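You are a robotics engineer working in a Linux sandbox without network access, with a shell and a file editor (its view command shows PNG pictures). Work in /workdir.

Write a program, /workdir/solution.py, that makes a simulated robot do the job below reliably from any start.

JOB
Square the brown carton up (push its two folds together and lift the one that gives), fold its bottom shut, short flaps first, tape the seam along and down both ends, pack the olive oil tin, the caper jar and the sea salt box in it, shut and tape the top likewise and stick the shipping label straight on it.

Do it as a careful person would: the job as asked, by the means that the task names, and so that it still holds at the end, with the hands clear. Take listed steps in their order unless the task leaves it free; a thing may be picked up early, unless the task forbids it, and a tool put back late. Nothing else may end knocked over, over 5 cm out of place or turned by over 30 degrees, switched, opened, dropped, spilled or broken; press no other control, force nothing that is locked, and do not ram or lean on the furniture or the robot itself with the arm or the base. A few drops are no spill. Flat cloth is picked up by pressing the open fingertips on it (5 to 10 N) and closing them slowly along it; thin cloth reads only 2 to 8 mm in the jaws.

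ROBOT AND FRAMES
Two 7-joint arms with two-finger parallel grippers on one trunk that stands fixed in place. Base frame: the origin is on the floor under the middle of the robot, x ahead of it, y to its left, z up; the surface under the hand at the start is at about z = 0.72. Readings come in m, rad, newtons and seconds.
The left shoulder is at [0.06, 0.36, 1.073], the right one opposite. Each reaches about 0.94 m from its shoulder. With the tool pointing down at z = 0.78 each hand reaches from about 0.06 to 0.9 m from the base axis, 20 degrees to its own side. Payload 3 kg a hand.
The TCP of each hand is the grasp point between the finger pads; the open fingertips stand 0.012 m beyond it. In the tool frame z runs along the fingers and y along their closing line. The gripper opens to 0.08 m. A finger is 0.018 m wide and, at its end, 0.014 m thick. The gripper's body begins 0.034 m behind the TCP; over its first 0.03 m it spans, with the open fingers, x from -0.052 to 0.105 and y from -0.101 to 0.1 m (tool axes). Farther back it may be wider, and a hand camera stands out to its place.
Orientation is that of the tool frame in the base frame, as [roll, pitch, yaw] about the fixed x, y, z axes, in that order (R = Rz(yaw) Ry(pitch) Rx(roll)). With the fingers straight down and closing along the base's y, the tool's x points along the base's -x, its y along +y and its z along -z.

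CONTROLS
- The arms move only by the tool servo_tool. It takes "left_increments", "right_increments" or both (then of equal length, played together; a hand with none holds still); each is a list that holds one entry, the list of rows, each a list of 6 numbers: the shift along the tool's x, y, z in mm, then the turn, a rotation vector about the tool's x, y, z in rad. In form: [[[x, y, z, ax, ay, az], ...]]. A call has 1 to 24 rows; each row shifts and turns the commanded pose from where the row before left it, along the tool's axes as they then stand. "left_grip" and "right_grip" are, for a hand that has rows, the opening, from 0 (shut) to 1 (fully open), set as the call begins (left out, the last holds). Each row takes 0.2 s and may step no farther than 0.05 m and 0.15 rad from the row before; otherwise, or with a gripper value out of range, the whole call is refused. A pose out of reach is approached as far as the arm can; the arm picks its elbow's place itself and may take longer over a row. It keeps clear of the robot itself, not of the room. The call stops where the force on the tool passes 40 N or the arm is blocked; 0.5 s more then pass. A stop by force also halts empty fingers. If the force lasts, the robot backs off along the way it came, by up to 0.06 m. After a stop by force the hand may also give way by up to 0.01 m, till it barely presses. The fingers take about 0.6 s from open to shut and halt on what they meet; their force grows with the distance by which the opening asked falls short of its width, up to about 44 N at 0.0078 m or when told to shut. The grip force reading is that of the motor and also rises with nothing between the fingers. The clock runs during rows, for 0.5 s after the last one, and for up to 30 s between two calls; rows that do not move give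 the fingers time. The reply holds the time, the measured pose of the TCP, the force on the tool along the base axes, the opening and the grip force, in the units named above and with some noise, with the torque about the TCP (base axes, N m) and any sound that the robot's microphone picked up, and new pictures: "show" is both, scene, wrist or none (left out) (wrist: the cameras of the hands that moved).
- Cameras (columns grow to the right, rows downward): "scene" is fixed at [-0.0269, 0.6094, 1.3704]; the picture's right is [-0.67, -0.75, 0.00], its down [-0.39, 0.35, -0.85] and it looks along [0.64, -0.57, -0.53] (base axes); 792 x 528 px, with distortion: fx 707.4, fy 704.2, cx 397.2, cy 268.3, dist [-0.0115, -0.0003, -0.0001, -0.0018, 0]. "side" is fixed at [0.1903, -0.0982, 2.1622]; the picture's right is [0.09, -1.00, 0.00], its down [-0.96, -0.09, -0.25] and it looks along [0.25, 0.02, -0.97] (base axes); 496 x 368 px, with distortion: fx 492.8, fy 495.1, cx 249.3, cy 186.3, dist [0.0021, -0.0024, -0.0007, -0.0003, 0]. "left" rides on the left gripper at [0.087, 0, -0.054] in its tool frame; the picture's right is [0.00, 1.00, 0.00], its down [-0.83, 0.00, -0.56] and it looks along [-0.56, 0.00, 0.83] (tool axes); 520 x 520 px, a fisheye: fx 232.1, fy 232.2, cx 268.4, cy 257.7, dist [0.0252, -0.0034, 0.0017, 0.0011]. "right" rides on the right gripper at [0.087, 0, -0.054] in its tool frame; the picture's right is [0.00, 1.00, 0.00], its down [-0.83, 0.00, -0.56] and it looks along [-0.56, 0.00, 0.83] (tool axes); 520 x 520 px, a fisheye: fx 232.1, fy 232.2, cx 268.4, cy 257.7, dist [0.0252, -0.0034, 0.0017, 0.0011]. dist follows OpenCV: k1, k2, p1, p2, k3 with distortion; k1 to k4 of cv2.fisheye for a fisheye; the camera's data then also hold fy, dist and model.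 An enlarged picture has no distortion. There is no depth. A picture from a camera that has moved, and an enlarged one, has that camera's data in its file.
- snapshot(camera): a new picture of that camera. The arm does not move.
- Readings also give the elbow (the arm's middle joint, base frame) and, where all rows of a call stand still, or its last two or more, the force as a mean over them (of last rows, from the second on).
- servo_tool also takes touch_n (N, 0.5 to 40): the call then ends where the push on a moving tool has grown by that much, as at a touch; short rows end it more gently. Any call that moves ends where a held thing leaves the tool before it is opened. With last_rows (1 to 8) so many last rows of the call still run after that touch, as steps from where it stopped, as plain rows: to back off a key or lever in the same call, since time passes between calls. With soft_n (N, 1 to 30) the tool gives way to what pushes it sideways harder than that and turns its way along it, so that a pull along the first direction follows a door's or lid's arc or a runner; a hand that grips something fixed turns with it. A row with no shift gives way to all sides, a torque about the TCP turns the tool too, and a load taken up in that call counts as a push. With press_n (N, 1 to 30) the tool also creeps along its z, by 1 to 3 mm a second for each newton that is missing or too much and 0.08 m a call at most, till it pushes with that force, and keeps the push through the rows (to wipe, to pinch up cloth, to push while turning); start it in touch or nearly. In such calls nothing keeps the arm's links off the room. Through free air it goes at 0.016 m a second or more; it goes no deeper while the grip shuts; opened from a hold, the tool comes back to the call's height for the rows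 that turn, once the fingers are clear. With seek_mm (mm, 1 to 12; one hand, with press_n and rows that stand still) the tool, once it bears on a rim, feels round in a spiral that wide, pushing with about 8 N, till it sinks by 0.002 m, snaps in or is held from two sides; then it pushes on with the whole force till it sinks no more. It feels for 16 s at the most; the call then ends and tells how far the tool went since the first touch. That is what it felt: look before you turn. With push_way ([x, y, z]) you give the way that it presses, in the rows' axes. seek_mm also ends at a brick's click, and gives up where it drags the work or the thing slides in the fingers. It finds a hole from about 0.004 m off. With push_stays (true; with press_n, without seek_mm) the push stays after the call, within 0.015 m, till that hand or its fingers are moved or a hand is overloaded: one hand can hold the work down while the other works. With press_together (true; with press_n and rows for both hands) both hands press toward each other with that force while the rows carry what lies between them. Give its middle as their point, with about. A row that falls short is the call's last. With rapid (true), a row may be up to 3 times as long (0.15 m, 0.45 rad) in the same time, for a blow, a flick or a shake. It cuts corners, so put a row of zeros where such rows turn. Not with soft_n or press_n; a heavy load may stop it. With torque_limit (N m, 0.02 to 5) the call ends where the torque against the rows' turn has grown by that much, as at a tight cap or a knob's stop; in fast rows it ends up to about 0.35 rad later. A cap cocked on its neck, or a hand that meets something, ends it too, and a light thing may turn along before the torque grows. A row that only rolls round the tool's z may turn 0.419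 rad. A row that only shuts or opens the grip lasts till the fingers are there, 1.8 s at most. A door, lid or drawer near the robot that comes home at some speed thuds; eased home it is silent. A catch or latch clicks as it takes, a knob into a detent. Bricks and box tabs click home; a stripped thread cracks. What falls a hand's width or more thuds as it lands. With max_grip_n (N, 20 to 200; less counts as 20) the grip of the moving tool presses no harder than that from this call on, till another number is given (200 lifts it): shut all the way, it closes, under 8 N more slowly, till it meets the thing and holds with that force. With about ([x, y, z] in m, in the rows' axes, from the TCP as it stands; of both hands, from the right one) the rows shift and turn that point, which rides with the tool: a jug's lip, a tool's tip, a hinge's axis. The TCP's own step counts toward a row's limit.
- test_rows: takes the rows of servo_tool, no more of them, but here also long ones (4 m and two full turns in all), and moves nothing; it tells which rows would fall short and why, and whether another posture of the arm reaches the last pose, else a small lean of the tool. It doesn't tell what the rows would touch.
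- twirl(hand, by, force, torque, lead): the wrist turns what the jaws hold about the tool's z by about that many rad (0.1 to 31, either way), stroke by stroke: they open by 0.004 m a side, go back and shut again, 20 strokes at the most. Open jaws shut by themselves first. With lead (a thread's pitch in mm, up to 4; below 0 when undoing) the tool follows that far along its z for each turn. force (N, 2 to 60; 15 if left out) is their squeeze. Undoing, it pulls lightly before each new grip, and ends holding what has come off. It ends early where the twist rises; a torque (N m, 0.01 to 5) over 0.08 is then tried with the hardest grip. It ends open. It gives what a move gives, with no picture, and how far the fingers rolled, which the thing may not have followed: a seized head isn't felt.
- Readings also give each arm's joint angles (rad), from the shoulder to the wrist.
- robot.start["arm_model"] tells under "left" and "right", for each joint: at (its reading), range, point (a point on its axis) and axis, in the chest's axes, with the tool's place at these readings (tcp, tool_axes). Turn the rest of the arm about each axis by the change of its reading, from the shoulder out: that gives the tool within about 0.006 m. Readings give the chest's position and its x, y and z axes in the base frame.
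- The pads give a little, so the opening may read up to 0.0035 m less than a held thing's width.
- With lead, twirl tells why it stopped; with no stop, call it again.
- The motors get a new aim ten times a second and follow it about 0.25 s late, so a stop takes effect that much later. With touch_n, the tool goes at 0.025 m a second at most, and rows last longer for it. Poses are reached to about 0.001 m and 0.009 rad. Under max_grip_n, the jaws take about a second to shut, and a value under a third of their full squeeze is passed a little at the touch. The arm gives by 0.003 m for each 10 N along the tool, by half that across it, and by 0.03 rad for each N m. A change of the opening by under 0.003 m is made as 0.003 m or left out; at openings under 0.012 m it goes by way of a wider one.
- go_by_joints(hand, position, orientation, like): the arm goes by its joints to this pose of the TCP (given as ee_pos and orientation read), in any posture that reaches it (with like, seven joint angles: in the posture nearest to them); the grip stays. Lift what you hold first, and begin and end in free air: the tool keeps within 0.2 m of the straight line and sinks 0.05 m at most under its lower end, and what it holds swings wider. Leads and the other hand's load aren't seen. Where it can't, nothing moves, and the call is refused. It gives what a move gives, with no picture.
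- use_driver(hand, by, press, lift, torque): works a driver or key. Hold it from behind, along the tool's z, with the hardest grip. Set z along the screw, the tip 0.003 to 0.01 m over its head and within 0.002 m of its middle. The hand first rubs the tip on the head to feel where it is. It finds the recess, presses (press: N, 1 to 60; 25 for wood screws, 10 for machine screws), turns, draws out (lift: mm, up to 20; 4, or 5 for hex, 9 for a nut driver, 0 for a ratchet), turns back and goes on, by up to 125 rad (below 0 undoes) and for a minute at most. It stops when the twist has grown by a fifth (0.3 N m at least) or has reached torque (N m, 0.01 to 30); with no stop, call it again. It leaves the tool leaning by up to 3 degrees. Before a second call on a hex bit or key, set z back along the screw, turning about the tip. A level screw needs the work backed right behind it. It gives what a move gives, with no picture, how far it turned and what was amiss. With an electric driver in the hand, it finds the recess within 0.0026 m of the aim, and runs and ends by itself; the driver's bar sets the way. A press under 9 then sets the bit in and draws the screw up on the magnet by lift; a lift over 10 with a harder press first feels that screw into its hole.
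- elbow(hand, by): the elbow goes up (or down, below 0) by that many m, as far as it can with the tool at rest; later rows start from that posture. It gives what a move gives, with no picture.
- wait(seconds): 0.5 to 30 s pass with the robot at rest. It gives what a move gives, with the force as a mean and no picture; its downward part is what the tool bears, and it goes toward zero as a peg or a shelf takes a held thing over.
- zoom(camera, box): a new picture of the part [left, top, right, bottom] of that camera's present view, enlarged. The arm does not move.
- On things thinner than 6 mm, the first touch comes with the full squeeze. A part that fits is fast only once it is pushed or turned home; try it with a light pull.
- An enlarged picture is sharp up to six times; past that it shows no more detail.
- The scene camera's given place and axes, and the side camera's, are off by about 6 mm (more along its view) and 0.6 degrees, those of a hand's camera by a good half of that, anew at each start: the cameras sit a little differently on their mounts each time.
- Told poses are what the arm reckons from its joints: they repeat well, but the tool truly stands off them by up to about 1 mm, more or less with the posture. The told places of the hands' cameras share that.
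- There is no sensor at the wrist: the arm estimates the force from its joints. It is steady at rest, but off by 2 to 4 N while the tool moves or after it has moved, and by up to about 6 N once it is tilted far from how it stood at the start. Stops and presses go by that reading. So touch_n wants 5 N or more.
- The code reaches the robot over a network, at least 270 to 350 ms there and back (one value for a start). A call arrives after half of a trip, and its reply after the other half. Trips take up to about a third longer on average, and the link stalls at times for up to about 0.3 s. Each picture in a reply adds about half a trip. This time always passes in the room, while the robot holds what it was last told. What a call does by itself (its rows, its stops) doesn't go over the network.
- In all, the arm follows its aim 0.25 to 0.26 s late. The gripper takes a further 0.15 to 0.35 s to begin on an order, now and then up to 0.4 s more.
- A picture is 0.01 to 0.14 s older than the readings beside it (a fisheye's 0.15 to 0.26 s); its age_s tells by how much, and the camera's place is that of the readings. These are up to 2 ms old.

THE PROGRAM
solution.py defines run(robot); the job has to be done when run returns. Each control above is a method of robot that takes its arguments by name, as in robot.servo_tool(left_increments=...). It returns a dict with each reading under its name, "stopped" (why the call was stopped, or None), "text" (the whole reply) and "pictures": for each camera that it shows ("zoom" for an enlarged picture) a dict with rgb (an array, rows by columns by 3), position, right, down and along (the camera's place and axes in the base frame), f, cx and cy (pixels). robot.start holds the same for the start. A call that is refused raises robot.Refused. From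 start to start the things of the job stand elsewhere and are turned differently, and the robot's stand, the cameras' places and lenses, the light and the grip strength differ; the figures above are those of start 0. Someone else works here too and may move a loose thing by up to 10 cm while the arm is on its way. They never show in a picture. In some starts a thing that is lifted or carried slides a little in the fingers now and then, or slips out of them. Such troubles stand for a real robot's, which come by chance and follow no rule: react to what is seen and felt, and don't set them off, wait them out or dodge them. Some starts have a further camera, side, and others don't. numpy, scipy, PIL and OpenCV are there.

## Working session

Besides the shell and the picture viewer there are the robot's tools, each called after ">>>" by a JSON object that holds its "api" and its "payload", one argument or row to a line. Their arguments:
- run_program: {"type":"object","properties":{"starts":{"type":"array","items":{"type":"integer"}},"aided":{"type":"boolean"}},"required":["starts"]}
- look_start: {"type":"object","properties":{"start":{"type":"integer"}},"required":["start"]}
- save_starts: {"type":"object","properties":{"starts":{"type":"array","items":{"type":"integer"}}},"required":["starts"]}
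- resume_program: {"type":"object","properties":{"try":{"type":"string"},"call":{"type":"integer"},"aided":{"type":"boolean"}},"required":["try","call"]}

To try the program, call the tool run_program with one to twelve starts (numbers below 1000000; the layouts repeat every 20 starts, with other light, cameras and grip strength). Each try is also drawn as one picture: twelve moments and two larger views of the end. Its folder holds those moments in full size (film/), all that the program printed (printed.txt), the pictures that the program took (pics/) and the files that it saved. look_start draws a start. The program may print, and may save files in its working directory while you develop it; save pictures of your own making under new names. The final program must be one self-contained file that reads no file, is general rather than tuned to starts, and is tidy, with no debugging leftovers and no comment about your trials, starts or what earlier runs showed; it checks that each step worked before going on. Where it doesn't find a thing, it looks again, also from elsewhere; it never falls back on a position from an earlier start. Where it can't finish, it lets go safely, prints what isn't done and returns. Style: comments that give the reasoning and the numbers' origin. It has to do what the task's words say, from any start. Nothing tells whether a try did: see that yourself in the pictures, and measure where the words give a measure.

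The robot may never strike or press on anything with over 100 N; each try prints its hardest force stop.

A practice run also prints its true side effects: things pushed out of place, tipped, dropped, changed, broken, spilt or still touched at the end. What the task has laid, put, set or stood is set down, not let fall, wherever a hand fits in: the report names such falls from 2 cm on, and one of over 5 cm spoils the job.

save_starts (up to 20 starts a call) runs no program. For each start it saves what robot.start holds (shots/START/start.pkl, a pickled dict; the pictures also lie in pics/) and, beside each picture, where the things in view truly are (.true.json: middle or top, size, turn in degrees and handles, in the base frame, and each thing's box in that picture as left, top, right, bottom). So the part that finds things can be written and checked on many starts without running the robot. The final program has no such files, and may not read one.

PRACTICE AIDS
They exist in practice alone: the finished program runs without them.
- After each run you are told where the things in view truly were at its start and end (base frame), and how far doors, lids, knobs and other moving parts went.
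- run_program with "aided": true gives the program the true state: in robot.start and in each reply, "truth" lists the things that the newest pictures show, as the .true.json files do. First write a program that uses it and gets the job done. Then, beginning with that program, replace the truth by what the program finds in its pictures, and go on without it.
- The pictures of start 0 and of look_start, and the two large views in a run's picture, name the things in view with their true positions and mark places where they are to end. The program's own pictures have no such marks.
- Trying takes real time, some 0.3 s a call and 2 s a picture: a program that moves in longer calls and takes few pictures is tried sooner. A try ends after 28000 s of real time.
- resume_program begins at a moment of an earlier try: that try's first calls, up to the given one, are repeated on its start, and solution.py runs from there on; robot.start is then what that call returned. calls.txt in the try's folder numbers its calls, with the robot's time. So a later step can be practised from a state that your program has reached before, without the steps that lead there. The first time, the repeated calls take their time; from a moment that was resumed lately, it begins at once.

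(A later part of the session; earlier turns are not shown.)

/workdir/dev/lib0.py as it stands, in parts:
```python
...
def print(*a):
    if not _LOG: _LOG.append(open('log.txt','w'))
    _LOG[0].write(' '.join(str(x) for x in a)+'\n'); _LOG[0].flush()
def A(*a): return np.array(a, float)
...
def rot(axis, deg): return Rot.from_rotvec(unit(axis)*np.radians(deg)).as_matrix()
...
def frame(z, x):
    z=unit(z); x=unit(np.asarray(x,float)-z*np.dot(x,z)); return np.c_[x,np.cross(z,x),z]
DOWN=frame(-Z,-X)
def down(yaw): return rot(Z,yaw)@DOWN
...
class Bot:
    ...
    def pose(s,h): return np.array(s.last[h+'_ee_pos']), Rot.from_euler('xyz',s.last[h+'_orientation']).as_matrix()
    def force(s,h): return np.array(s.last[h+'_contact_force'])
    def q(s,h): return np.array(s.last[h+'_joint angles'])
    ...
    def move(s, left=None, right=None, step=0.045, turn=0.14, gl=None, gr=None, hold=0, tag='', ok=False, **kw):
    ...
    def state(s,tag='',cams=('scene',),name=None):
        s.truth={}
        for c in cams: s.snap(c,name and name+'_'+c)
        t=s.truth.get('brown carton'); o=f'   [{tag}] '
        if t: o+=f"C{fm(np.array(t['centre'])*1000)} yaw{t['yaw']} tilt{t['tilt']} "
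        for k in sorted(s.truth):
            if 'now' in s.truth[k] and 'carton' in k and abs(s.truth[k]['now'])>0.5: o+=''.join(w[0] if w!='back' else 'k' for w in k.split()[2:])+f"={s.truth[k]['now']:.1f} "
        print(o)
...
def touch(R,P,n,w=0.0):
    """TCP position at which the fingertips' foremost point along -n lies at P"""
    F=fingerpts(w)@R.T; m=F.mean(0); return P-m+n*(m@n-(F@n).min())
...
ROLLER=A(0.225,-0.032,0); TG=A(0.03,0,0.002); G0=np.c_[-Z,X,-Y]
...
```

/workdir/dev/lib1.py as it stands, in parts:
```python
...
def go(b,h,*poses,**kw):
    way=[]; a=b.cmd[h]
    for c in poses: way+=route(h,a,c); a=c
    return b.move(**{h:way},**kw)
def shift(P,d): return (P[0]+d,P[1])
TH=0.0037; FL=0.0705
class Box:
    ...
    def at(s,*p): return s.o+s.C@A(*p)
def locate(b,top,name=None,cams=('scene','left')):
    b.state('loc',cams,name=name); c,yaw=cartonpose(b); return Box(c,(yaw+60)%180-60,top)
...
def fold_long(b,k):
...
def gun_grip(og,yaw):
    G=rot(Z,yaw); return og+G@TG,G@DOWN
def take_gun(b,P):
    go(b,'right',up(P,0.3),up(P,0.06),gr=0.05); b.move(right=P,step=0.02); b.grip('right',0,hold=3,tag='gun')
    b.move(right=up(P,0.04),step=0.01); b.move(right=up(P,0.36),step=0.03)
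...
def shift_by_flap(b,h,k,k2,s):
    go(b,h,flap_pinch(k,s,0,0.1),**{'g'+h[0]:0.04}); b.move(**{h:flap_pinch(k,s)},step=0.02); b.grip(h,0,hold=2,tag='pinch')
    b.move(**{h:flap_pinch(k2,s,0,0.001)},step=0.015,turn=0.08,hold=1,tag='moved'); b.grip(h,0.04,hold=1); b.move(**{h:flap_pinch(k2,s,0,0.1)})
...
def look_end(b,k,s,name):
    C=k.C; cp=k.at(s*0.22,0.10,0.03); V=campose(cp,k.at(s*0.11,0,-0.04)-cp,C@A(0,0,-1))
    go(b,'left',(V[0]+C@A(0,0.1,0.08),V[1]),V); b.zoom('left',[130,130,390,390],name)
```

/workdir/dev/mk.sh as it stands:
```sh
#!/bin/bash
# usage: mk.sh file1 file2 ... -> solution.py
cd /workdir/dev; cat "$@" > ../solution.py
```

```bash
cd /workdir/dev; cat > lib2.py <<'E'
E=0.1087; RR=0.012
TG=A(0.04,0,0.002)
def gunp(k,x,z,lean):
    Gw=k.C@rot(Y,-lean)@G0
    return k.at(x,0,z+TH)+Gw@(TG-ROLLER),Gw@DOWN
def diag(k,z,x=-0.04,lam=42,az=48):
    R=k.C@rot(Z,-az)@rot(Y,-lam)@frame(-Z,X)
    return touch(R,k.at(x,0,TH+z),Z,0.08),R
def sidep(k,z,lam=35):
    R=k.C@rot(X,-lam)@frame(-Z,Y); return touch(R,k.at(0,0.055,TH+z),Z,0.08),R
def tape(b,k):
    C=k.C; r=RR; g=lambda *a:gunp(k,*a); y=C[:,1]
    go(b,'right',(b.cmd['right'][0]+A(0.12,0,0),g(0,0,0)[1]),turn=0.1,step=0.03,tag='work')
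    go(b,'left',diag(k,0.14),gl=0.08); b.move(left=diag(k,0.06),step=0.02); b.move(left=diag(k,-0.009),step=0.005,hold=2,tag='holdboth'); b.state(cams=('left',),name='h')
    go(b,'right',shift(g(E+0.04,0.09,-25),-y*0.15),g(E+0.04,0.09,-25),turn=0.1,step=0.03,tag='work')
    b.move(right=g(E+r+0.012,-0.03,-25),step=0.02)
    b.move(right=g(E+r-0.009,-0.03,-25),step=0.003,hold=2,tag='on')
    b.move(right=[g(E+r-0.009,0,-25)]+[g(E+(r-0.008)*np.cos(a),(r-0.004)*np.sin(a),-25+10*np.sin(a)) for a in np.linspace(0,np.pi/2,6)]+[g(0.05,r-0.004,-10)],step=0.005,hold=2,tag='top')
    b.state(cams=('left','scene'),name='t')
    b.move(left=diag(k,0.04),step=0.01)
    go(b,'left',shift(diag(k,0.08),y*0.15),shift(sidep(k,0.08),y*0.10),sidep(k,0.015)); b.move(left=sidep(k,-0.008),step=0.003,hold=2,tag='side')
    b.move(right=[g(-0.04,r-0.004,15),g(-E+0.01,r-0.004,30)],step=0.008,hold=2,tag='edge')
    b.move(right=[g(-E-r*0.5,r-0.005,40),g(-E-r-0.004,0.002,52),g(-E-r-0.004,-0.006,52)],step=0.004,hold=2,tag='round')
    b.move(right=g(-E-r+0.006,-0.008,52),step=0.003,hold=2,tag='in')
    for z in (-0.025,-0.05,-0.072):
        b.move(right=g(-E-r+0.006,z,52),step=0.004,hold=2,tag='leg')
    print(b.q('right'))
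    for th in (48,44,41,38):
        b.move(right=g(-E-r+0.006,-0.072,th),turn=0.03,hold=2,tag=f'cut{th}')
    b.move(right=g(-E-0.04,-0.072,45),step=0.004,hold=2,tag='off'); b.state('off',name='o')
    b.move(right=[g(-E-0.04,0.05,30),shift(g(-E,0.08,0),-y*0.2)])
    b.move(left=sidep(k,0.05),step=0.02)
E
cat > e32.py <<'E'
def main(b):
    k=locate(b,0.892); print(k.o,k.yaw)
    for h,y in (('left',0.1),('right',-0.45)):
        p,R=b.cmd[h]; go(b,h,(A(p[0],p[1],1.08),R))
    go(b,'right',(A(0.55,-0.5,1.1),down(0)))
    shift_by_flap(b,'left',k,Box((0.48,-0.2),40,0.892),1)
    k=locate(b,0.892,'a'); print(k.o,k.yaw)
    fold_long(b,k); k=locate(b,0.892,'b'); print(k.o,k.yaw)
    P=gun_grip(A(0.463,-0.509,0.749)+rot(Z,10)@A(0.007,0,0),10); take_gun(b,P)
    tape(b,k)
    look_end(b,k,-1,'a0'); b.move(left=shift(b.cmd['left'],k.C@A(0.05,0.12,0.1))); look_end(b,k,1,'a1')
E
./mk.sh lib0.py lib1.py lib2.py e32.py
```

```text
(no output)
```

>>> {"api": "resume_program", "payload": {
  "try": "024_start5",
  "call": 51,
  "aided": true
}}

```text
start 5: the program ran to its end; ended at 186 s after 38 calls; force stops 0; side effects: order gun is still touched; picture: runs/042_start5/film.png
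truly, at the start (base frame, m): brown carton middle [0.518, -0.125, 0.722], turned -90.0 degrees; olive oil tin middle [0.422, 0.16, 0.74], turned -38.0 degrees; brown carton inside top [0.473, -0.125, 0.793], turned -90.0 degrees; caper jar middle [0.596, 0.136, 0.753], turned -19.0 degrees; sea salt box middle [0.755, 0.088, 0.74], turned -99.0 degrees; shipping label middle [0.743, -0.045, 0.795], turned -90.0 degrees; brown carton back top flap middle [0.604, -0.265, 0.731], turned to 0.0 degrees (shut 90.0, open 0.0); brown carton back wall middle [0.518, -0.265, 0.731], turned to 178.0 degrees (shut 90.0, open 0.0); brown carton front top flap middle [0.604, -0.125, 0.722], turned to 0.0 degrees (shut 90.0, open 0.0); green lid middle [0.513, 0.265, 0.732], turned -90.0 degrees; brown carton right top flap middle [0.6, -0.3, 0.724], turned to -0.0 degrees (shut 90.0, open 0.0); brown carton left top flap middle [0.6, -0.09, 0.728], turned to 0.0 degrees (shut 90.0, open 0.0); blue lid middle [0.598, 0.265, 0.732], turned -90.0 degrees; brown carton right wall middle [0.518, -0.3, 0.724], turned to 2.0 degrees (shut 90.0, open 0.0); brown carton left wall middle [0.518, -0.09, 0.728], turned to 2.0 degrees (shut 90.0, open 0.0); black lid middle [0.428, 0.265, 0.732], turned -90.0 degrees
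truly, at the end (base frame, m): brown carton middle [0.522, -0.255, 0.841], turned 40.0 degrees; olive oil tin middle [0.422, 0.16, 0.74], turned -38.0 degrees; brown carton inside top [0.476, -0.2, 0.886], turned 40.0 degrees; caper jar middle [0.596, 0.136, 0.753], turned -19.0 degrees; sea salt box middle [0.755, 0.088, 0.74], turned -99.0 degrees; shipping label middle [0.743, -0.045, 0.795], turned -90.0 degrees; red tape gun middle [0.637, -0.489, 1.069], turned -14.0 degrees; brown carton back bottom flap middle [0.452, -0.16, 0.917], turned to 46.0 degrees (shut 90.0, open 0.0); brown carton front bottom flap middle [0.506, -0.235, 0.917], turned to 46.3 degrees (shut 90.0, open 0.0); brown carton right bottom flap middle [0.533, -0.151, 0.889], turned to 88.8 degrees (shut 90.0, open 0.0); brown carton left bottom flap middle [0.425, -0.245, 0.889], turned to 88.7 degrees (shut 90.0, open 0.0); brown carton back wall middle [0.435, -0.141, 0.841], turned to 92.8 degrees (shut 90.0, open 0.0); brown carton back top flap middle [0.436, -0.141, 0.755], turned to 0.6 degrees (shut 90.0, open 0.0); brown carton left top flap middle [0.397, -0.266, 0.759], turned to 0.0 degrees (shut 90.0, open 0.0); brown carton front top flap middle [0.522, -0.255, 0.755], turned to 1.2 degrees (shut 90.0, open 0.0)
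truly, parts that move: brown carton back top flap turns from 90 (shut) to 0 (open) degrees: 0 at the start, 0 to 2.2 on the way, 0.6 at the end; brown carton back wall turns from 90 (shut) to 0 (open) degrees: 178 at the start, 92.6 to 178 on the way, 92.8 at the end; brown carton front top flap turns from 90 (shut) to 0 (open) degrees: 0 at the start, -0.6 to 1.2 on the way, 1.2 at the end; brown carton right top flap turns from 90 (shut) to 0 (open) degrees: -0 at the start, -0 to -0 on the way, -0 at the end; brown carton left top flap turns from 90 (shut) to 0 (open) degrees: 0 at the start, 0 to 0 on the way, 0 at the end; brown carton right wall turns from 90 (shut) to 0 (open) degrees: 2 at the start, 2 to 87.4 on the way, 87.2 at the end; brown carton left wall turns from 90 (shut) to 0 (open) degrees: 2 at the start, 2 to 87.4 on the way, 87.2 at the end; brown carton left bottom flap turns from 90 (shut) to 0 (open) degrees: 78.2 at the start, 78.1 to 96 on the way, 88.7 at the end
```

```bash
cd /workdir; dev/L
```

```text
/workdir/runs/042_start5
   [loc] C(474,-265,841) yaw-3.0 tilt90 kw=92.8 ftf=1.0 lbf=78.2 lw=87.2 rbf=89.1 rw=87.2 
[ 0.481  -0.1935  0.892 ] -3.0
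#8 pinch l p(484,-121,945) e(-0,0,0) a0.2 F(2.1,-2.1,0.5) o3.2
#9 moved l p(434,-144,945) e(-0,1,-1) a0.2 F(1.9,-1.5,-0.6) o3.2
   [loc] C(523,-254,841) yaw40.0 tilt90 kw=92.8 lbf=78.1 lw=87.2 rbf=89.1 rw=87.2 
[ 0.4795 -0.197   0.892 ] 40.0
#17 hold l p(460,-174,898) e(-0,0,0) a0.2 F(0.3,1.0,2.0) o80.0
#20 B38 r p(504,-225,961) e(1,0,3) a0.2 F(0.7,0.0,11.4) o60.2
   [] C(522,-253,841) yaw40.0 tilt90 ktf=2.2 kw=92.8 fbf=36.0 ftf=-0.6 lbf=95.9 lw=87.2 rbf=95.5 rw=87.2 
#25 A38 l p(455,-168,960) e(-1,1,2) a0.1 F(2.3,1.0,6.2) o59.8
   [] C(523,-255,841) yaw40.0 tilt90 kbf=36.4 kw=92.7 fbf=38.0 ftf=1.1 lbf=88.3 lw=87.3 rbf=88.3 rw=87.3 
#27 shut l p(466,-181,907) e(-1,1,1) a0.3 F(2.2,-2.6,7.0) o60.2
#27 shut r p(493,-212,908) e(1,0,2) a0.2 F(0.4,-1.1,8.5) o60.2
   [loc] C(522,-255,841) yaw40.0 tilt90 kbf=46.0 ktf=0.6 kw=92.8 fbf=46.3 ftf=1.2 lbf=88.7 lw=87.2 rbf=88.8 rw=87.2 
[ 0.4785 -0.198   0.892 ] 40.0
#34 gun r p(511,-500,751) e(2,0,0) a0.2 F(0.3,-1.1,2.0) o22.1
#37 work r p(616,-500,1112) e(0,0,0) a0.0 F(0.8,-1.6,-2.5) o22.1
    37 ['right hand out of reach, approached as far as the arm can: row 20 (row 20: the arm is stretched; short by 0.005 m and 0.07 rad)']
   [abort] C(522,-255,841) yaw40.0 tilt90 kbf=46.0 ktf=0.6 kw=92.8 fbf=46.3 lbf=88.7 lw=87.2 rbf=88.8 rw=87.2 
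{'right': array([-0.552,  1.203,  0.215,  0.407,  0.92 ,  2.693,  1.03 ])}
ABORT
```

```bash
cd /workdir/dev; python3 - <<'E'
s=open('lib2.py').read()
s=s.replace("go(b,'right',(b.cmd['right'][0]+A(0.12,0,0),g(0,0,0)[1]),turn=0.1,step=0.03,tag='work')","go(b,'right',shift(g(0.06,0.11,-10),-y*0.10),turn=0.1,step=0.03,tag='work')")
s=s.replace("go(b,'right',shift(g(E+0.04,0.09,-25),-y*0.15),g(E+0.04,0.09,-25),turn=0.1,step=0.03,tag='work')","go(b,'right',g(E+0.02,0.08,-15),g(E+0.03,0.02,-25),turn=0.1,step=0.03,tag='work')")
open('lib2.py','w').write(s)
E
cat > e33.py <<'E'
def main(b):
    k=Box((0.4785,-0.198),40,0.892)
    tape(b,k)
    look_end(b,k,-1,'a0'); b.move(left=shift(b.cmd['left'],k.C@A(0.05,0.12,0.1))); look_end(b,k,1,'a1')
E
./mk.sh lib0.py lib1.py lib2.py e33.py; tail -4 ../runs/042_start5/calls.txt
```

```text
86 177.3 s servo_tool
87 180.4 s servo_tool
88 185.2 s servo_tool
89 185.6 s snapshot
```

>>> {"api": "resume_program", "payload": {
  "try": "042_start5",
  "call": 87,
  "aided": true
}}

```text
start 5: the program ran to its end; ended at 282 s after 37 calls; force stops 0; side effects: order gun is still touched; picture: runs/043_start5/film.png
truly, at the start (base frame, m): brown carton middle [0.518, -0.125, 0.722], turned -90.0 degrees; olive oil tin middle [0.422, 0.16, 0.74], turned -38.0 degrees; brown carton inside top [0.473, -0.125, 0.793], turned -90.0 degrees; caper jar middle [0.596, 0.136, 0.753], turned -19.0 degrees; sea salt box middle [0.755, 0.088, 0.74], turned -99.0 degrees; shipping label middle [0.743, -0.045, 0.795], turned -90.0 degrees; brown carton back top flap middle [0.604, -0.265, 0.731], turned to 0.0 degrees (shut 90.0, open 0.0); brown carton back wall middle [0.518, -0.265, 0.731], turned to 178.0 degrees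 (shut 90.0, open 0.0); brown carton front top flap middle [0.604, -0.125, 0.722], turned to 0.0 degrees (shut 90.0, open 0.0); green lid middle [0.513, 0.265, 0.732], turned -90.0 degrees; brown carton right top flap middle [0.6, -0.3, 0.724], turned to -0.0 degrees (shut 90.0, open 0.0); brown carton left top flap middle [0.6, -0.09, 0.728], turned to 0.0 degrees (shut 90.0, open 0.0); blue lid middle [0.598, 0.265, 0.732], turned -90.0 degrees; brown carton right wall middle [0.518, -0.3, 0.724], turned to 2.0 degrees (shut 90.0, open 0.0); brown carton left wall middle [0.518, -0.09, 0.728], turned to 2.0 degrees (shut 90.0, open 0.0); black lid middle [0.428, 0.265, 0.732], turned -90.0 degrees
truly, at the end (base frame, m): brown carton middle [0.524, -0.249, 0.841], turned 41.0 degrees; olive oil tin middle [0.422, 0.16, 0.74], turned -38.0 degrees; brown carton inside top [0.476, -0.195, 0.886], turned 41.0 degrees; caper jar middle [0.596, 0.136, 0.753], turned -19.0 degrees; sea salt box middle [0.755, 0.088, 0.74], turned -99.0 degrees; shipping label middle [0.743, -0.045, 0.795], turned -90.0 degrees; red tape gun middle [0.562, -0.389, 1.115], turned -53.0 degrees; brown carton right bottom flap middle [0.531, -0.145, 0.888], turned to 90.0 degrees (shut 90.0, open 0.0); brown carton right wall middle [0.559, -0.122, 0.841], turned to 87.3 degrees (shut 90.0, open 0.0); brown carton back bottom flap middle [0.457, -0.164, 0.892], turned to 90.3 degrees (shut 90.0, open 0.0); brown carton front bottom flap middle [0.5, -0.222, 0.892], turned to 90.3 degrees (shut 90.0, open 0.0); brown carton right top flap middle [0.559, -0.123, 0.759], turned to -0.0 degrees (shut 90.0, open 0.0); brown carton back wall middle [0.434, -0.137, 0.841], turned to 92.7 degrees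 (shut 90.0, open 0.0); brown carton left bottom flap middle [0.426, -0.241, 0.888], turned to 90.0 degrees (shut 90.0, open 0.0); brown carton back top flap middle [0.434, -0.138, 0.755], turned to 2.0 degrees (shut 90.0, open 0.0); brown carton front top flap middle [0.523, -0.248, 0.755], turned to 1.5 degrees (shut 90.0, open 0.0)
truly, parts that move: brown carton back top flap turns from 90 (shut) to 0 (open) degrees: 0 at the start, 0 to 3.4 on the way, 2 at the end; brown carton back wall turns from 90 (shut) to 0 (open) degrees: 178 at the start, 92.6 to 178 on the way, 92.7 at the end; brown carton front top flap turns from 90 (shut) to 0 (open) degrees: 0 at the start, -1.5 to 1.5 on the way, 1.5 at the end; brown carton right top flap turns from 90 (shut) to 0 (open) degrees: -0 at the start, -0 to -0 on the way, -0 at the end; brown carton left top flap turns from 90 (shut) to 0 (open) degrees: 0 at the start, 0 to 0 on the way, 0 at the end; brown carton right wall turns from 90 (shut) to 0 (open) degrees: 2 at the start, 2 to 87.4 on the way, 87.3 at the end; brown carton left wall turns from 90 (shut) to 0 (open) degrees: 2 at the start, 2 to 87.4 on the way, 87.3 at the end; brown carton left bottom flap turns from 90 (shut) to 0 (open) degrees: 78.2 at the start, 78.1 to 96 on the way, 90 at the end
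```

```bash
cd /workdir; dev/L
```

```text
/workdir/runs/043_start5
#1 work r p(640,-198,1184) e(1,-1,2) a0.8 F(2.5,-0.5,-1.9) o22.1
#4 holdboth l p(441,-224,908) e(1,-1,6) a0.4 F(2.0,-2.7,14.6) o79.7
   [] C(518,-251,841) yaw40.0 tilt90 kbf=90.3 kw=92.8 fbf=90.3 ftf=-1.5 lbf=89.9 lw=87.2 rbf=89.9 rw=87.2 
#6 work r p(669,-42,1072) e(1,-0,2) a0.5 F(2.1,-0.5,-1.7) o22.1
#8 on r p(650,-58,1022) e(3,1,2) a1.7 F(6.1,3.2,-2.9) o22.1
    8 ['heard: rip']
    9 ['heard: rip, rip']
#10 top r p(568,-127,1083) e(1,-0,2) a0.5 F(2.4,0.4,4.1) o22.1
    10 ['heard: rip, rip']
   [] C(518,-251,841) yaw40.0 tilt90 kbf=90.3 kw=92.8 fbf=90.3 ftf=-1.3 lbf=90.0 lw=87.2 rbf=90.0 rw=87.2 
#16 side l p(440,-151,908) e(1,-1,6) a0.1 F(1.1,-1.3,12.7) o80.0
    17 ['heard: rip, rip, rip']
#18 edge r p(356,-304,1082) e(1,1,2) a0.9 F(1.7,-0.4,4.6) o22.1
    18 ['heard: rip, rip']
#20 round r p(288,-360,1028) e(1,0,-1) a0.3 F(0.9,-0.6,-2.3) o22.1
#21 in r p(295,-355,1026) e(-1,-0,-1) a1.3 F(-3.4,-3.9,-2.2) o22.1
    21 ['heard: rip']
#22 leg r p(295,-355,1009) e(-0,-0,-1) a1.2 F(-0.5,-2.5,-2.3) o22.1
    22 ['heard: rip']
#23 leg r p(295,-355,984) e(-1,-0,-1) a1.1 F(-3.4,-2.0,-2.1) o22.1
    23 ['heard: rip']
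#24 leg r p(295,-354,962) e(-0,0,-1) a1.3 F(-1.2,-4.7,-2.5) o22.1
[-0.445  0.236  0.01   2.471  0.482  1.962 -0.686]
#25 cut48 r p(303,-348,970) e(0,-0,-2) a1.0 F(-2.4,-5.0,-3.8) o22.4
#26 cut44 r p(310,-342,979) e(-1,-1,-0) a0.7 F(-4.6,-7.6,0.8) o22.4
#27 cut41 r p(316,-336,984) e(-1,-1,-0) a0.9 F(-7.6,-7.8,2.7) o22.4
#28 cut38 r p(322,-333,990) e(-2,-2,1) a1.1 F(-11.6,-11.0,5.1) o22.4
#29 off r p(284,-364,976) e(1,0,-1) a0.3 F(0.6,0.3,-0.8) o22.4
   [off] C(525,-249,841) yaw42.0 tilt90 kbf=90.3 ktf=2.1 kw=92.7 fbf=90.3 lbf=90.0 lw=87.3 rbf=90.0 rw=87.3 
    31 ['heard: snap']
```

```bash
cd /workdir; dev/M 3 520 a0 a1 o_scene h_left t_left t_scene
```

```text
(no output)
```

View /tmp/a.jpg

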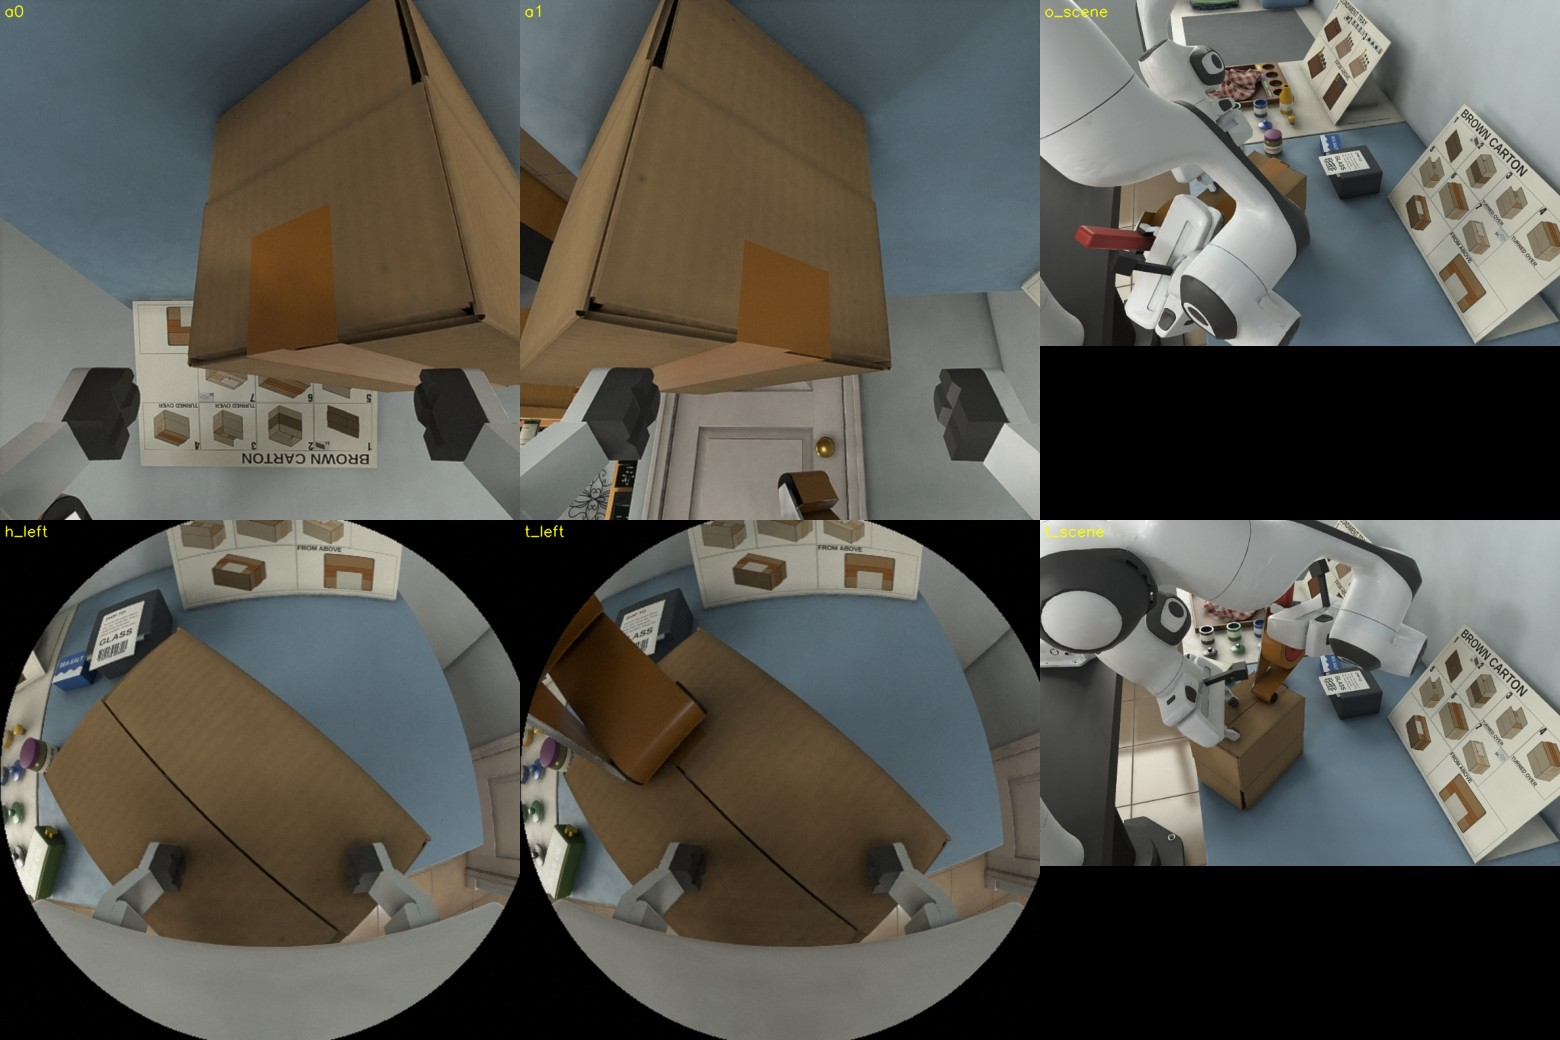

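```bash
cd /workdir; ls runs/005_start5/*.png runs/006_start5/*.png runs/004_start5/*.png runs/003_start0/*.png runs/002_start2/*.png runs/007_start6/*.png runs/037_start5/*.png | tr '\n' ' '; cat runs/037_start5/log.txt | cut -c1-160; cat dev/e27.py
```

```text
runs/002_start2/film.png runs/002_start2/gun.png runs/002_start2/leafA.png runs/002_start2/leafB.png runs/002_start2/rz.png runs/003_start0/film.png runs/003_start0/g1.png runs/003_start0/g1z.png runs/003_start0/g2z.png runs/003_start0/g3z.png runs/003_start0/g4z.png runs/003_start0/l1z.png runs/003_start0/l2z.png runs/004_start5/a0_scene.png runs/004_start5/a10_scene.png runs/004_start5/a20_scene.png runs/004_start5/a40_scene.png runs/004_start5/a60_scene.png runs/004_start5/film.png runs/004_start5/rel_scene.png runs/005_start5/film.png runs/006_start5/a20_scene.png runs/006_start5/a40_scene.png runs/006_start5/a60_scene.png runs/006_start5/film.png runs/006_start5/rel_scene.png runs/007_start6/film.png runs/007_start6/lift.png runs/007_start6/roll0.png runs/007_start6/roll1.png runs/007_start6/roll2.png runs/007_start6/roll3.png runs/007_start6/touch.png runs/007_start6/up.png runs/007_start6/w0.png runs/007_start6/w1.png runs/007_start6/work.png runs/037_start5/a0.png runs/037_start5/a1.png runs/037_start5/a2.png runs/037_start5/a3.png runs/037_start5/film.png #1 view l p(332,-188,909) e(-1,1,-3) a0.5 F(0.9,-1.6,1.5) o80.0
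#3 o1 r p(272,-301,1000) e(0,0,-0) a1.0 F(1.6,-0.9,-3.2) o22.1
#5 o2 r p(254,-309,980) e(1,0,-1) a1.0 F(1.7,-1.3,-2.3) o22.1
   [] C(522,-261,841) yaw26.0 tilt90 kbf=90.3 ktf=0.6 kw=92.8 fbf=90.3 ftf=1.2 lbf=90.0 lw=87.2 rbf=90.0 
#8 o3 r p(237,-316,960) e(2,1,-1) a1.0 F(2.0,-2.3,-2.5) o22.1
   [] C(522,-261,841) yaw26.0 tilt90 kbf=90.3 ktf=0.6 kw=92.8 fbf=90.3 ftf=1.2 lbf=90.0 lw=87.2 rbf=90.0 
def main(b):
    for c in ((0.5,-0.2),(0.5,-0.1)):
      for yaw in (-15,0,12,25,45):
        k=Box(c,yaw,0.892); C=k.C; y=C[:,1]; R=C@rot(X,8)@frame(-Z,-Y)
        hold=lambda z:(touch(R,k.at(0,-0.028,z),Z,0.08),R)
        e=edge(k,1,0)
        L=[shift(e,y*0.2)]*2+[shift(e,y*d) for d in np.arange(0.05,-0.051,-0.005)]
        r=probe(b,left=L,right=[up(hold(0),0.1),hold(-0.008)])
        print(c,yaw,r['text'][:400].replace('\n','|'))
    print(r.keys())
```

```bash
cd /workdir; dev/M @3 3 520 g1z g2z g3z g4z; cp /tmp/a.jpg /tmp/b.jpg; dev/M @7 3 520 w0 w1 roll0 roll1 roll2 touch
```

```text
(no output)
```

View /tmp/b.jpg

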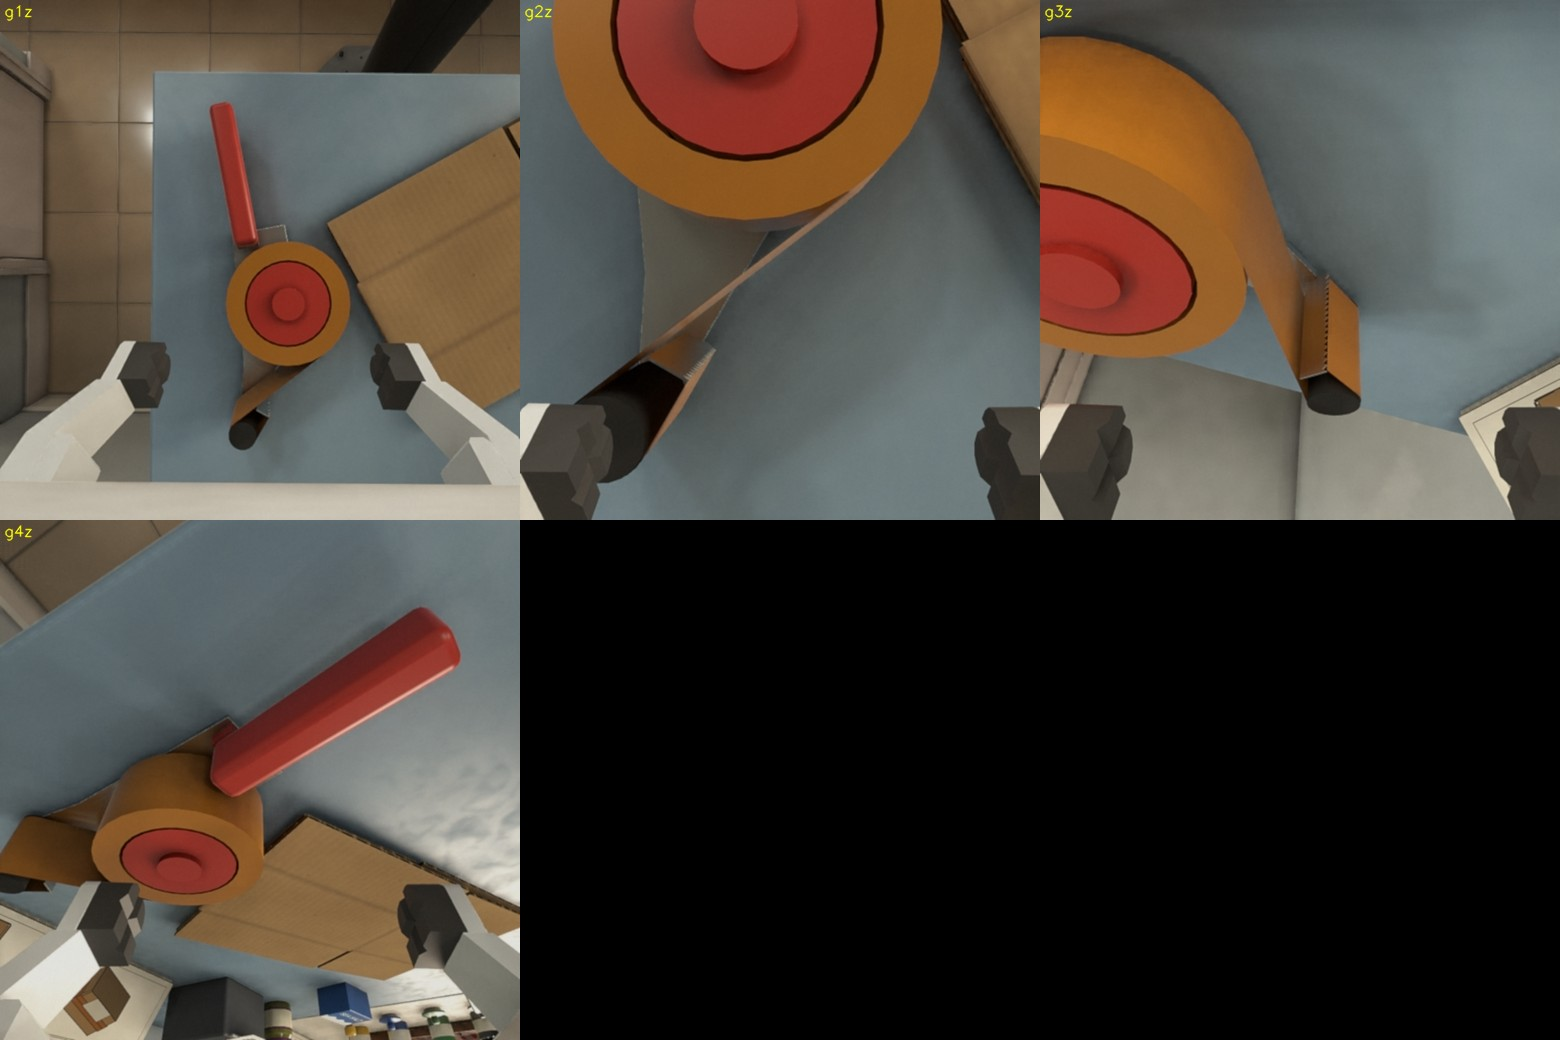

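```bash
cd /workdir/dev; cat > e34.py <<'E'
def main(b):
    k=Box((0.4785,-0.198),40,0.892); r=RR; g=lambda *a:gunp(k,*a); y=k.C[:,1]
    b.cmd['left']=sidep(k,-0.008); b.cmd['left']=b.pose('left')
    for d in (0.01,0.02,0.03,0.04,0.05,0.06,0.07,0.08):
        x=b.move(right=g(-E-r-d,-0.072+d*0.3,52-d*200),step=0.004,hold=2,tag=f'off{d}')
        if 'snap' in x['text']: break
    b.state('off',name='o')
    if 'snap' not in x['text']:
      for z in (-0.03,-0.01,0.01,0.03,0.05,0.07):
        x=b.move(right=g(-E-r-0.07,z,30),step=0.004,hold=2,tag=f'up{z}')
        if 'snap' in x['text']: break
    b.state('off',name='p')
E
./mk.sh lib0.py lib1.py lib2.py e34.py
```

```text
(no output)
```

>>> {"api": "resume_program", "payload": {
  "try": "043_start5",
  "call": 111,
  "aided": true
}}

```text
start 5: the program ran to its end; ended at 276 s after 13 calls; force stops 0; side effects: order back bottom is still touched; order gun is still touched; picture: runs/044_start5/film.png
truly, at the start (base frame, m): brown carton middle [0.518, -0.125, 0.722], turned -90.0 degrees; olive oil tin middle [0.422, 0.16, 0.74], turned -38.0 degrees; brown carton inside top [0.473, -0.125, 0.793], turned -90.0 degrees; caper jar middle [0.596, 0.136, 0.753], turned -19.0 degrees; sea salt box middle [0.755, 0.088, 0.74], turned -99.0 degrees; shipping label middle [0.743, -0.045, 0.795], turned -90.0 degrees; brown carton back top flap middle [0.604, -0.265, 0.731], turned to 0.0 degrees (shut 90.0, open 0.0); brown carton back wall middle [0.518, -0.265, 0.731], turned to 178.0 degrees (shut 90.0, open 0.0); brown carton front top flap middle [0.604, -0.125, 0.722], turned to 0.0 degrees (shut 90.0, open 0.0); green lid middle [0.513, 0.265, 0.732], turned -90.0 degrees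; brown carton right top flap middle [0.6, -0.3, 0.724], turned to -0.0 degrees (shut 90.0, open 0.0); brown carton left top flap middle [0.6, -0.09, 0.728], turned to 0.0 degrees (shut 90.0, open 0.0); blue lid middle [0.598, 0.265, 0.732], turned -90.0 degrees; brown carton right wall middle [0.518, -0.3, 0.724], turned to 2.0 degrees (shut 90.0, open 0.0); brown carton left wall middle [0.518, -0.09, 0.728], turned to 2.0 degrees (shut 90.0, open 0.0); black lid middle [0.428, 0.265, 0.732], turned -90.0 degrees
truly, at the end (base frame, m): brown carton middle [0.521, -0.253, 0.841], turned 40.0 degrees; olive oil tin middle [0.422, 0.16, 0.74], turned -38.0 degrees; caper jar middle [0.596, 0.136, 0.753], turned -19.0 degrees; sea salt box middle [0.755, 0.088, 0.74], turned -99.0 degrees; shipping label middle [0.743, -0.045, 0.795], turned -90.0 degrees; brown carton back bottom flap middle [0.457, -0.166, 0.892], turned to 90.3 degrees (shut 90.0, open 0.0); brown carton back wall middle [0.434, -0.139, 0.841], turned to 92.7 degrees (shut 90.0, open 0.0); red tape gun middle [0.31, -0.34, 1.052], turned 40.0 degrees; brown carton right bottom flap middle [0.531, -0.149, 0.888], turned to 90.0 degrees (shut 90.0, open 0.0); brown carton front bottom flap middle [0.498, -0.226, 0.892], turned to 90.3 degrees (shut 90.0, open 0.0); brown carton left bottom flap middle [0.424, -0.243, 0.888], turned to 90.0 degrees (shut 90.0, open 0.0); brown carton left wall middle [0.395, -0.265, 0.841], turned to 87.3 degrees (shut 90.0, open 0.0); brown carton back top flap middle [0.434, -0.14, 0.755], turned to 1.6 degrees (shut 90.0, open 0.0); brown carton left top flap middle [0.395, -0.265, 0.759], turned to 0.0 degrees (shut 90.0, open 0.0); brown carton front top flap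 middle [0.521, -0.253, 0.755], turned to 1.2 degrees (shut 90.0, open 0.0); label feeder middle [0.769, -0.045, 0.757], turned -90.0 degrees
truly, parts that move: brown carton back top flap turns from 90 (shut) to 0 (open) degrees: 0 at the start, 0 to 4.7 on the way, 1.6 at the end; brown carton back wall turns from 90 (shut) to 0 (open) degrees: 178 at the start, 92.7 to 178 on the way, 92.7 at the end; brown carton front top flap turns from 90 (shut) to 0 (open) degrees: 0 at the start, -1.5 to 1.4 on the way, 1.2 at the end; brown carton right top flap turns from 90 (shut) to 0 (open) degrees: -0 at the start, -0 to -0 on the way, -0 at the end; brown carton left top flap turns from 90 (shut) to 0 (open) degrees: 0 at the start, 0 to 0 on the way, 0 at the end; brown carton right wall turns from 90 (shut) to 0 (open) degrees: 2 at the start, 2 to 87.3 on the way, 87.3 at the end; brown carton left wall turns from 90 (shut) to 0 (open) degrees: 2 at the start, 2 to 87.3 on the way, 87.3 at the end; brown carton back bottom flap turns from 90 (shut) to 0 (open) degrees: 46 at the start, 46 to 90.3 on the way, 90.3 at the end
```

```bash
cd /workdir; dev/L
```

```text
/workdir/runs/044_start5
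#1 off0.01 r p(288,-361,970) e(1,0,-0) a1.8 F(2.0,-1.5,-1.0) o22.4
#2 off0.02 r p(284,-364,977) e(1,0,-0) a1.5 F(0.6,-1.5,-3.8) o22.1
#3 off0.03 r p(280,-368,984) e(1,-0,-0) a1.6 F(0.8,0.0,-2.4) o22.1
#4 off0.04 r p(277,-371,990) e(1,-0,-1) a1.7 F(1.9,-0.5,-2.1) o22.1
#5 off0.05 r p(273,-374,997) e(1,-0,-1) a1.6 F(2.8,-1.0,-3.9) o22.1
#6 off0.06 r p(270,-377,1003) e(1,-1,-1) a1.6 F(1.6,-0.5,-2.3) o22.1
#7 off0.07 r p(266,-380,1009) e(0,-0,-1) a1.7 F(1.2,0.2,-2.6) o22.1
#8 off0.08 r p(263,-382,1015) e(0,-1,-1) a1.4 F(0.9,1.1,-3.0) o22.1
   [off] C(521,-253,841) yaw40.0 tilt90 kbf=90.3 ktf=1.7 kw=92.7 fbf=90.3 ftf=1.2 lbf=90.0 lw=87.3 rbf=90.0 rw=87.3 
#10 up-0.03 r p(283,-364,1042) e(-1,-1,-0) a1.7 F(1.4,-3.4,-2.7) o22.1
#11 up-0.01 r p(283,-365,1062) e(-1,-1,-0) a1.6 F(0.4,-0.1,-1.5) o22.1
#12 up0.01 r p(283,-366,1082) e(-1,-2,-0) a1.6 F(3.1,-2.1,-2.1) o22.1
    12 ['heard: snap']
   [off] C(521,-253,841) yaw40.0 tilt90 kbf=90.3 ktf=1.6 kw=92.7 fbf=90.3 ftf=1.2 lbf=90.0 lw=87.3 rbf=90.0 
```

```bash
cd /workdir/dev; cat > e34.py <<'E'
def main(b):
    k=Box((0.4785,-0.198),40,0.892); r=RR; g=lambda *a:gunp(k,*a); y=k.C[:,1]
    b.cmd['right']=g(-E-r+0.006,-0.05,52) if 0 else b.cmd['right']
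    b.move(right=g(-E-r+0.006,-0.054,50),step=0.004,hold=1)
    for th in (44,40,36,32,28,24,20,16):
        out=max(r,0.0224*np.cos(np.radians(th))-0.016*np.sin(np.radians(th)))
        x=b.move(right=g(-E-out+0.005,-0.054,th),turn=0.03,hold=2,tag=f'cut{th}')
        if 'snap' in x['text'] or np.linalg.norm(b.force('right')[:2])>14: break
    b.move(right=g(-E-0.03,-0.054,35),step=0.004,hold=2,tag='off')
    for d in (0.06,0.09,0.11,0.13): 
        x=b.move(right=g(-E-d,-0.054,10),step=0.006,hold=2,tag=f'off{d}')
    b.move(right=[g(-E-0.08,0.05,20),shift(g(-E,0.08,0),-y*0.2)])
    b.move(left=sidep(k,0.05),step=0.02)
    look_end(b,k,-1,'a0')
E
./mk.sh lib0.py lib1.py lib2.py e34.py
```

```text
(no output)
```

>>> {"api": "resume_program", "payload": {
  "try": "043_start5",
  "call": 110,
  "aided": true
}}

```text
start 5: the program ran to its end; ended at 274 s after 11 calls; force stops 0; side effects: order gun is still touched; picture: runs/045_start5/film.png
truly, at the start (base frame, m): brown carton middle [0.518, -0.125, 0.722], turned -90.0 degrees; olive oil tin middle [0.422, 0.16, 0.74], turned -38.0 degrees; brown carton inside top [0.473, -0.125, 0.793], turned -90.0 degrees; caper jar middle [0.596, 0.136, 0.753], turned -19.0 degrees; sea salt box middle [0.755, 0.088, 0.74], turned -99.0 degrees; shipping label middle [0.743, -0.045, 0.795], turned -90.0 degrees; brown carton back top flap middle [0.604, -0.265, 0.731], turned to 0.0 degrees (shut 90.0, open 0.0); brown carton back wall middle [0.518, -0.265, 0.731], turned to 178.0 degrees (shut 90.0, open 0.0); brown carton front top flap middle [0.604, -0.125, 0.722], turned to 0.0 degrees (shut 90.0, open 0.0); green lid middle [0.513, 0.265, 0.732], turned -90.0 degrees; brown carton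 right top flap middle [0.6, -0.3, 0.724], turned to -0.0 degrees (shut 90.0, open 0.0); brown carton left top flap middle [0.6, -0.09, 0.728], turned to 0.0 degrees (shut 90.0, open 0.0); blue lid middle [0.598, 0.265, 0.732], turned -90.0 degrees; brown carton right wall middle [0.518, -0.3, 0.724], turned to 2.0 degrees (shut 90.0, open 0.0); brown carton left wall middle [0.518, -0.09, 0.728], turned to 2.0 degrees (shut 90.0, open 0.0); black lid middle [0.428, 0.265, 0.732], turned -90.0 degrees
truly, at the end (base frame, m): brown carton middle [0.52, -0.253, 0.841], turned 40.0 degrees; olive oil tin middle [0.422, 0.16, 0.74], turned -38.0 degrees; brown carton inside top [0.474, -0.198, 0.886], turned 40.0 degrees; caper jar middle [0.596, 0.136, 0.753], turned -19.0 degrees; sea salt box middle [0.755, 0.088, 0.74], turned -99.0 degrees; shipping label middle [0.743, -0.045, 0.795], turned -90.0 degrees; red tape gun middle [0.56, -0.389, 1.119], turned 25.0 degrees; brown carton left bottom flap middle [0.423, -0.243, 0.888], turned to 90.0 degrees (shut 90.0, open 0.0); brown carton left wall middle [0.395, -0.264, 0.841], turned to 87.3 degrees (shut 90.0, open 0.0); brown carton back bottom flap middle [0.456, -0.166, 0.892], turned to 90.3 degrees (shut 90.0, open 0.0); brown carton front bottom flap middle [0.498, -0.226, 0.892], turned to 90.3 degrees (shut 90.0, open 0.0); brown carton left top flap middle [0.395, -0.264, 0.759], turned to 0.0 degrees (shut 90.0, open 0.0); brown carton back wall middle [0.433, -0.139, 0.841], turned to 92.7 degrees (shut 90.0, open 0.0); brown carton right bottom flap middle [0.53, -0.149, 0.888], turned to 90.0 degrees (shut 90.0, open 0.0); brown carton back top flap middle [0.434, -0.14, 0.755], turned to 1.7 degrees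 (shut 90.0, open 0.0); brown carton front top flap middle [0.52, -0.252, 0.755], turned to 1.4 degrees (shut 90.0, open 0.0)
truly, parts that move: brown carton back top flap turns from 90 (shut) to 0 (open) degrees: 0 at the start, 0 to 4.7 on the way, 1.7 at the end; brown carton back wall turns from 90 (shut) to 0 (open) degrees: 178 at the start, 92.7 to 178 on the way, 92.7 at the end; brown carton front top flap turns from 90 (shut) to 0 (open) degrees: 0 at the start, -1.5 to 2 on the way, 1.4 at the end; brown carton right top flap turns from 90 (shut) to 0 (open) degrees: -0 at the start, -0 to -0 on the way, -0 at the end; brown carton left top flap turns from 90 (shut) to 0 (open) degrees: 0 at the start, 0 to 0 on the way, 0 at the end; brown carton right wall turns from 90 (shut) to 0 (open) degrees: 2 at the start, 2 to 87.3 on the way, 87.3 at the end; brown carton left wall turns from 90 (shut) to 0 (open) degrees: 2 at the start, 2 to 87.3 on the way, 87.3 at the end; brown carton back bottom flap turns from 90 (shut) to 0 (open) degrees: 46 at the start, 46 to 90.3 on the way, 90.3 at the end
```

```bash
cd /workdir; dev/L
```

```text
/workdir/runs/045_start5
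#2 cut44 r p(311,-342,996) e(0,-0,-1) a0.1 F(-3.6,-5.8,-2.9) o22.4
    2 ['heard: snap']
#3 off r p(314,-340,1012) e(1,0,0) a1.4 F(0.7,0.3,-0.4) o22.4
#4 off0.06 r p(351,-308,1031) e(1,1,1) a1.3 F(-1.0,-0.5,-2.0) o22.1
#5 off0.09 r p(328,-327,1030) e(1,1,1) a1.3 F(1.0,-1.4,-3.3) o22.1
#6 off0.11 r p(313,-340,1029) e(1,1,-0) a1.3 F(0.9,1.0,-2.8) o22.1
#7 off0.13 r p(297,-352,1029) e(1,1,-1) a1.3 F(1.3,-0.4,-3.4) o22.1
```

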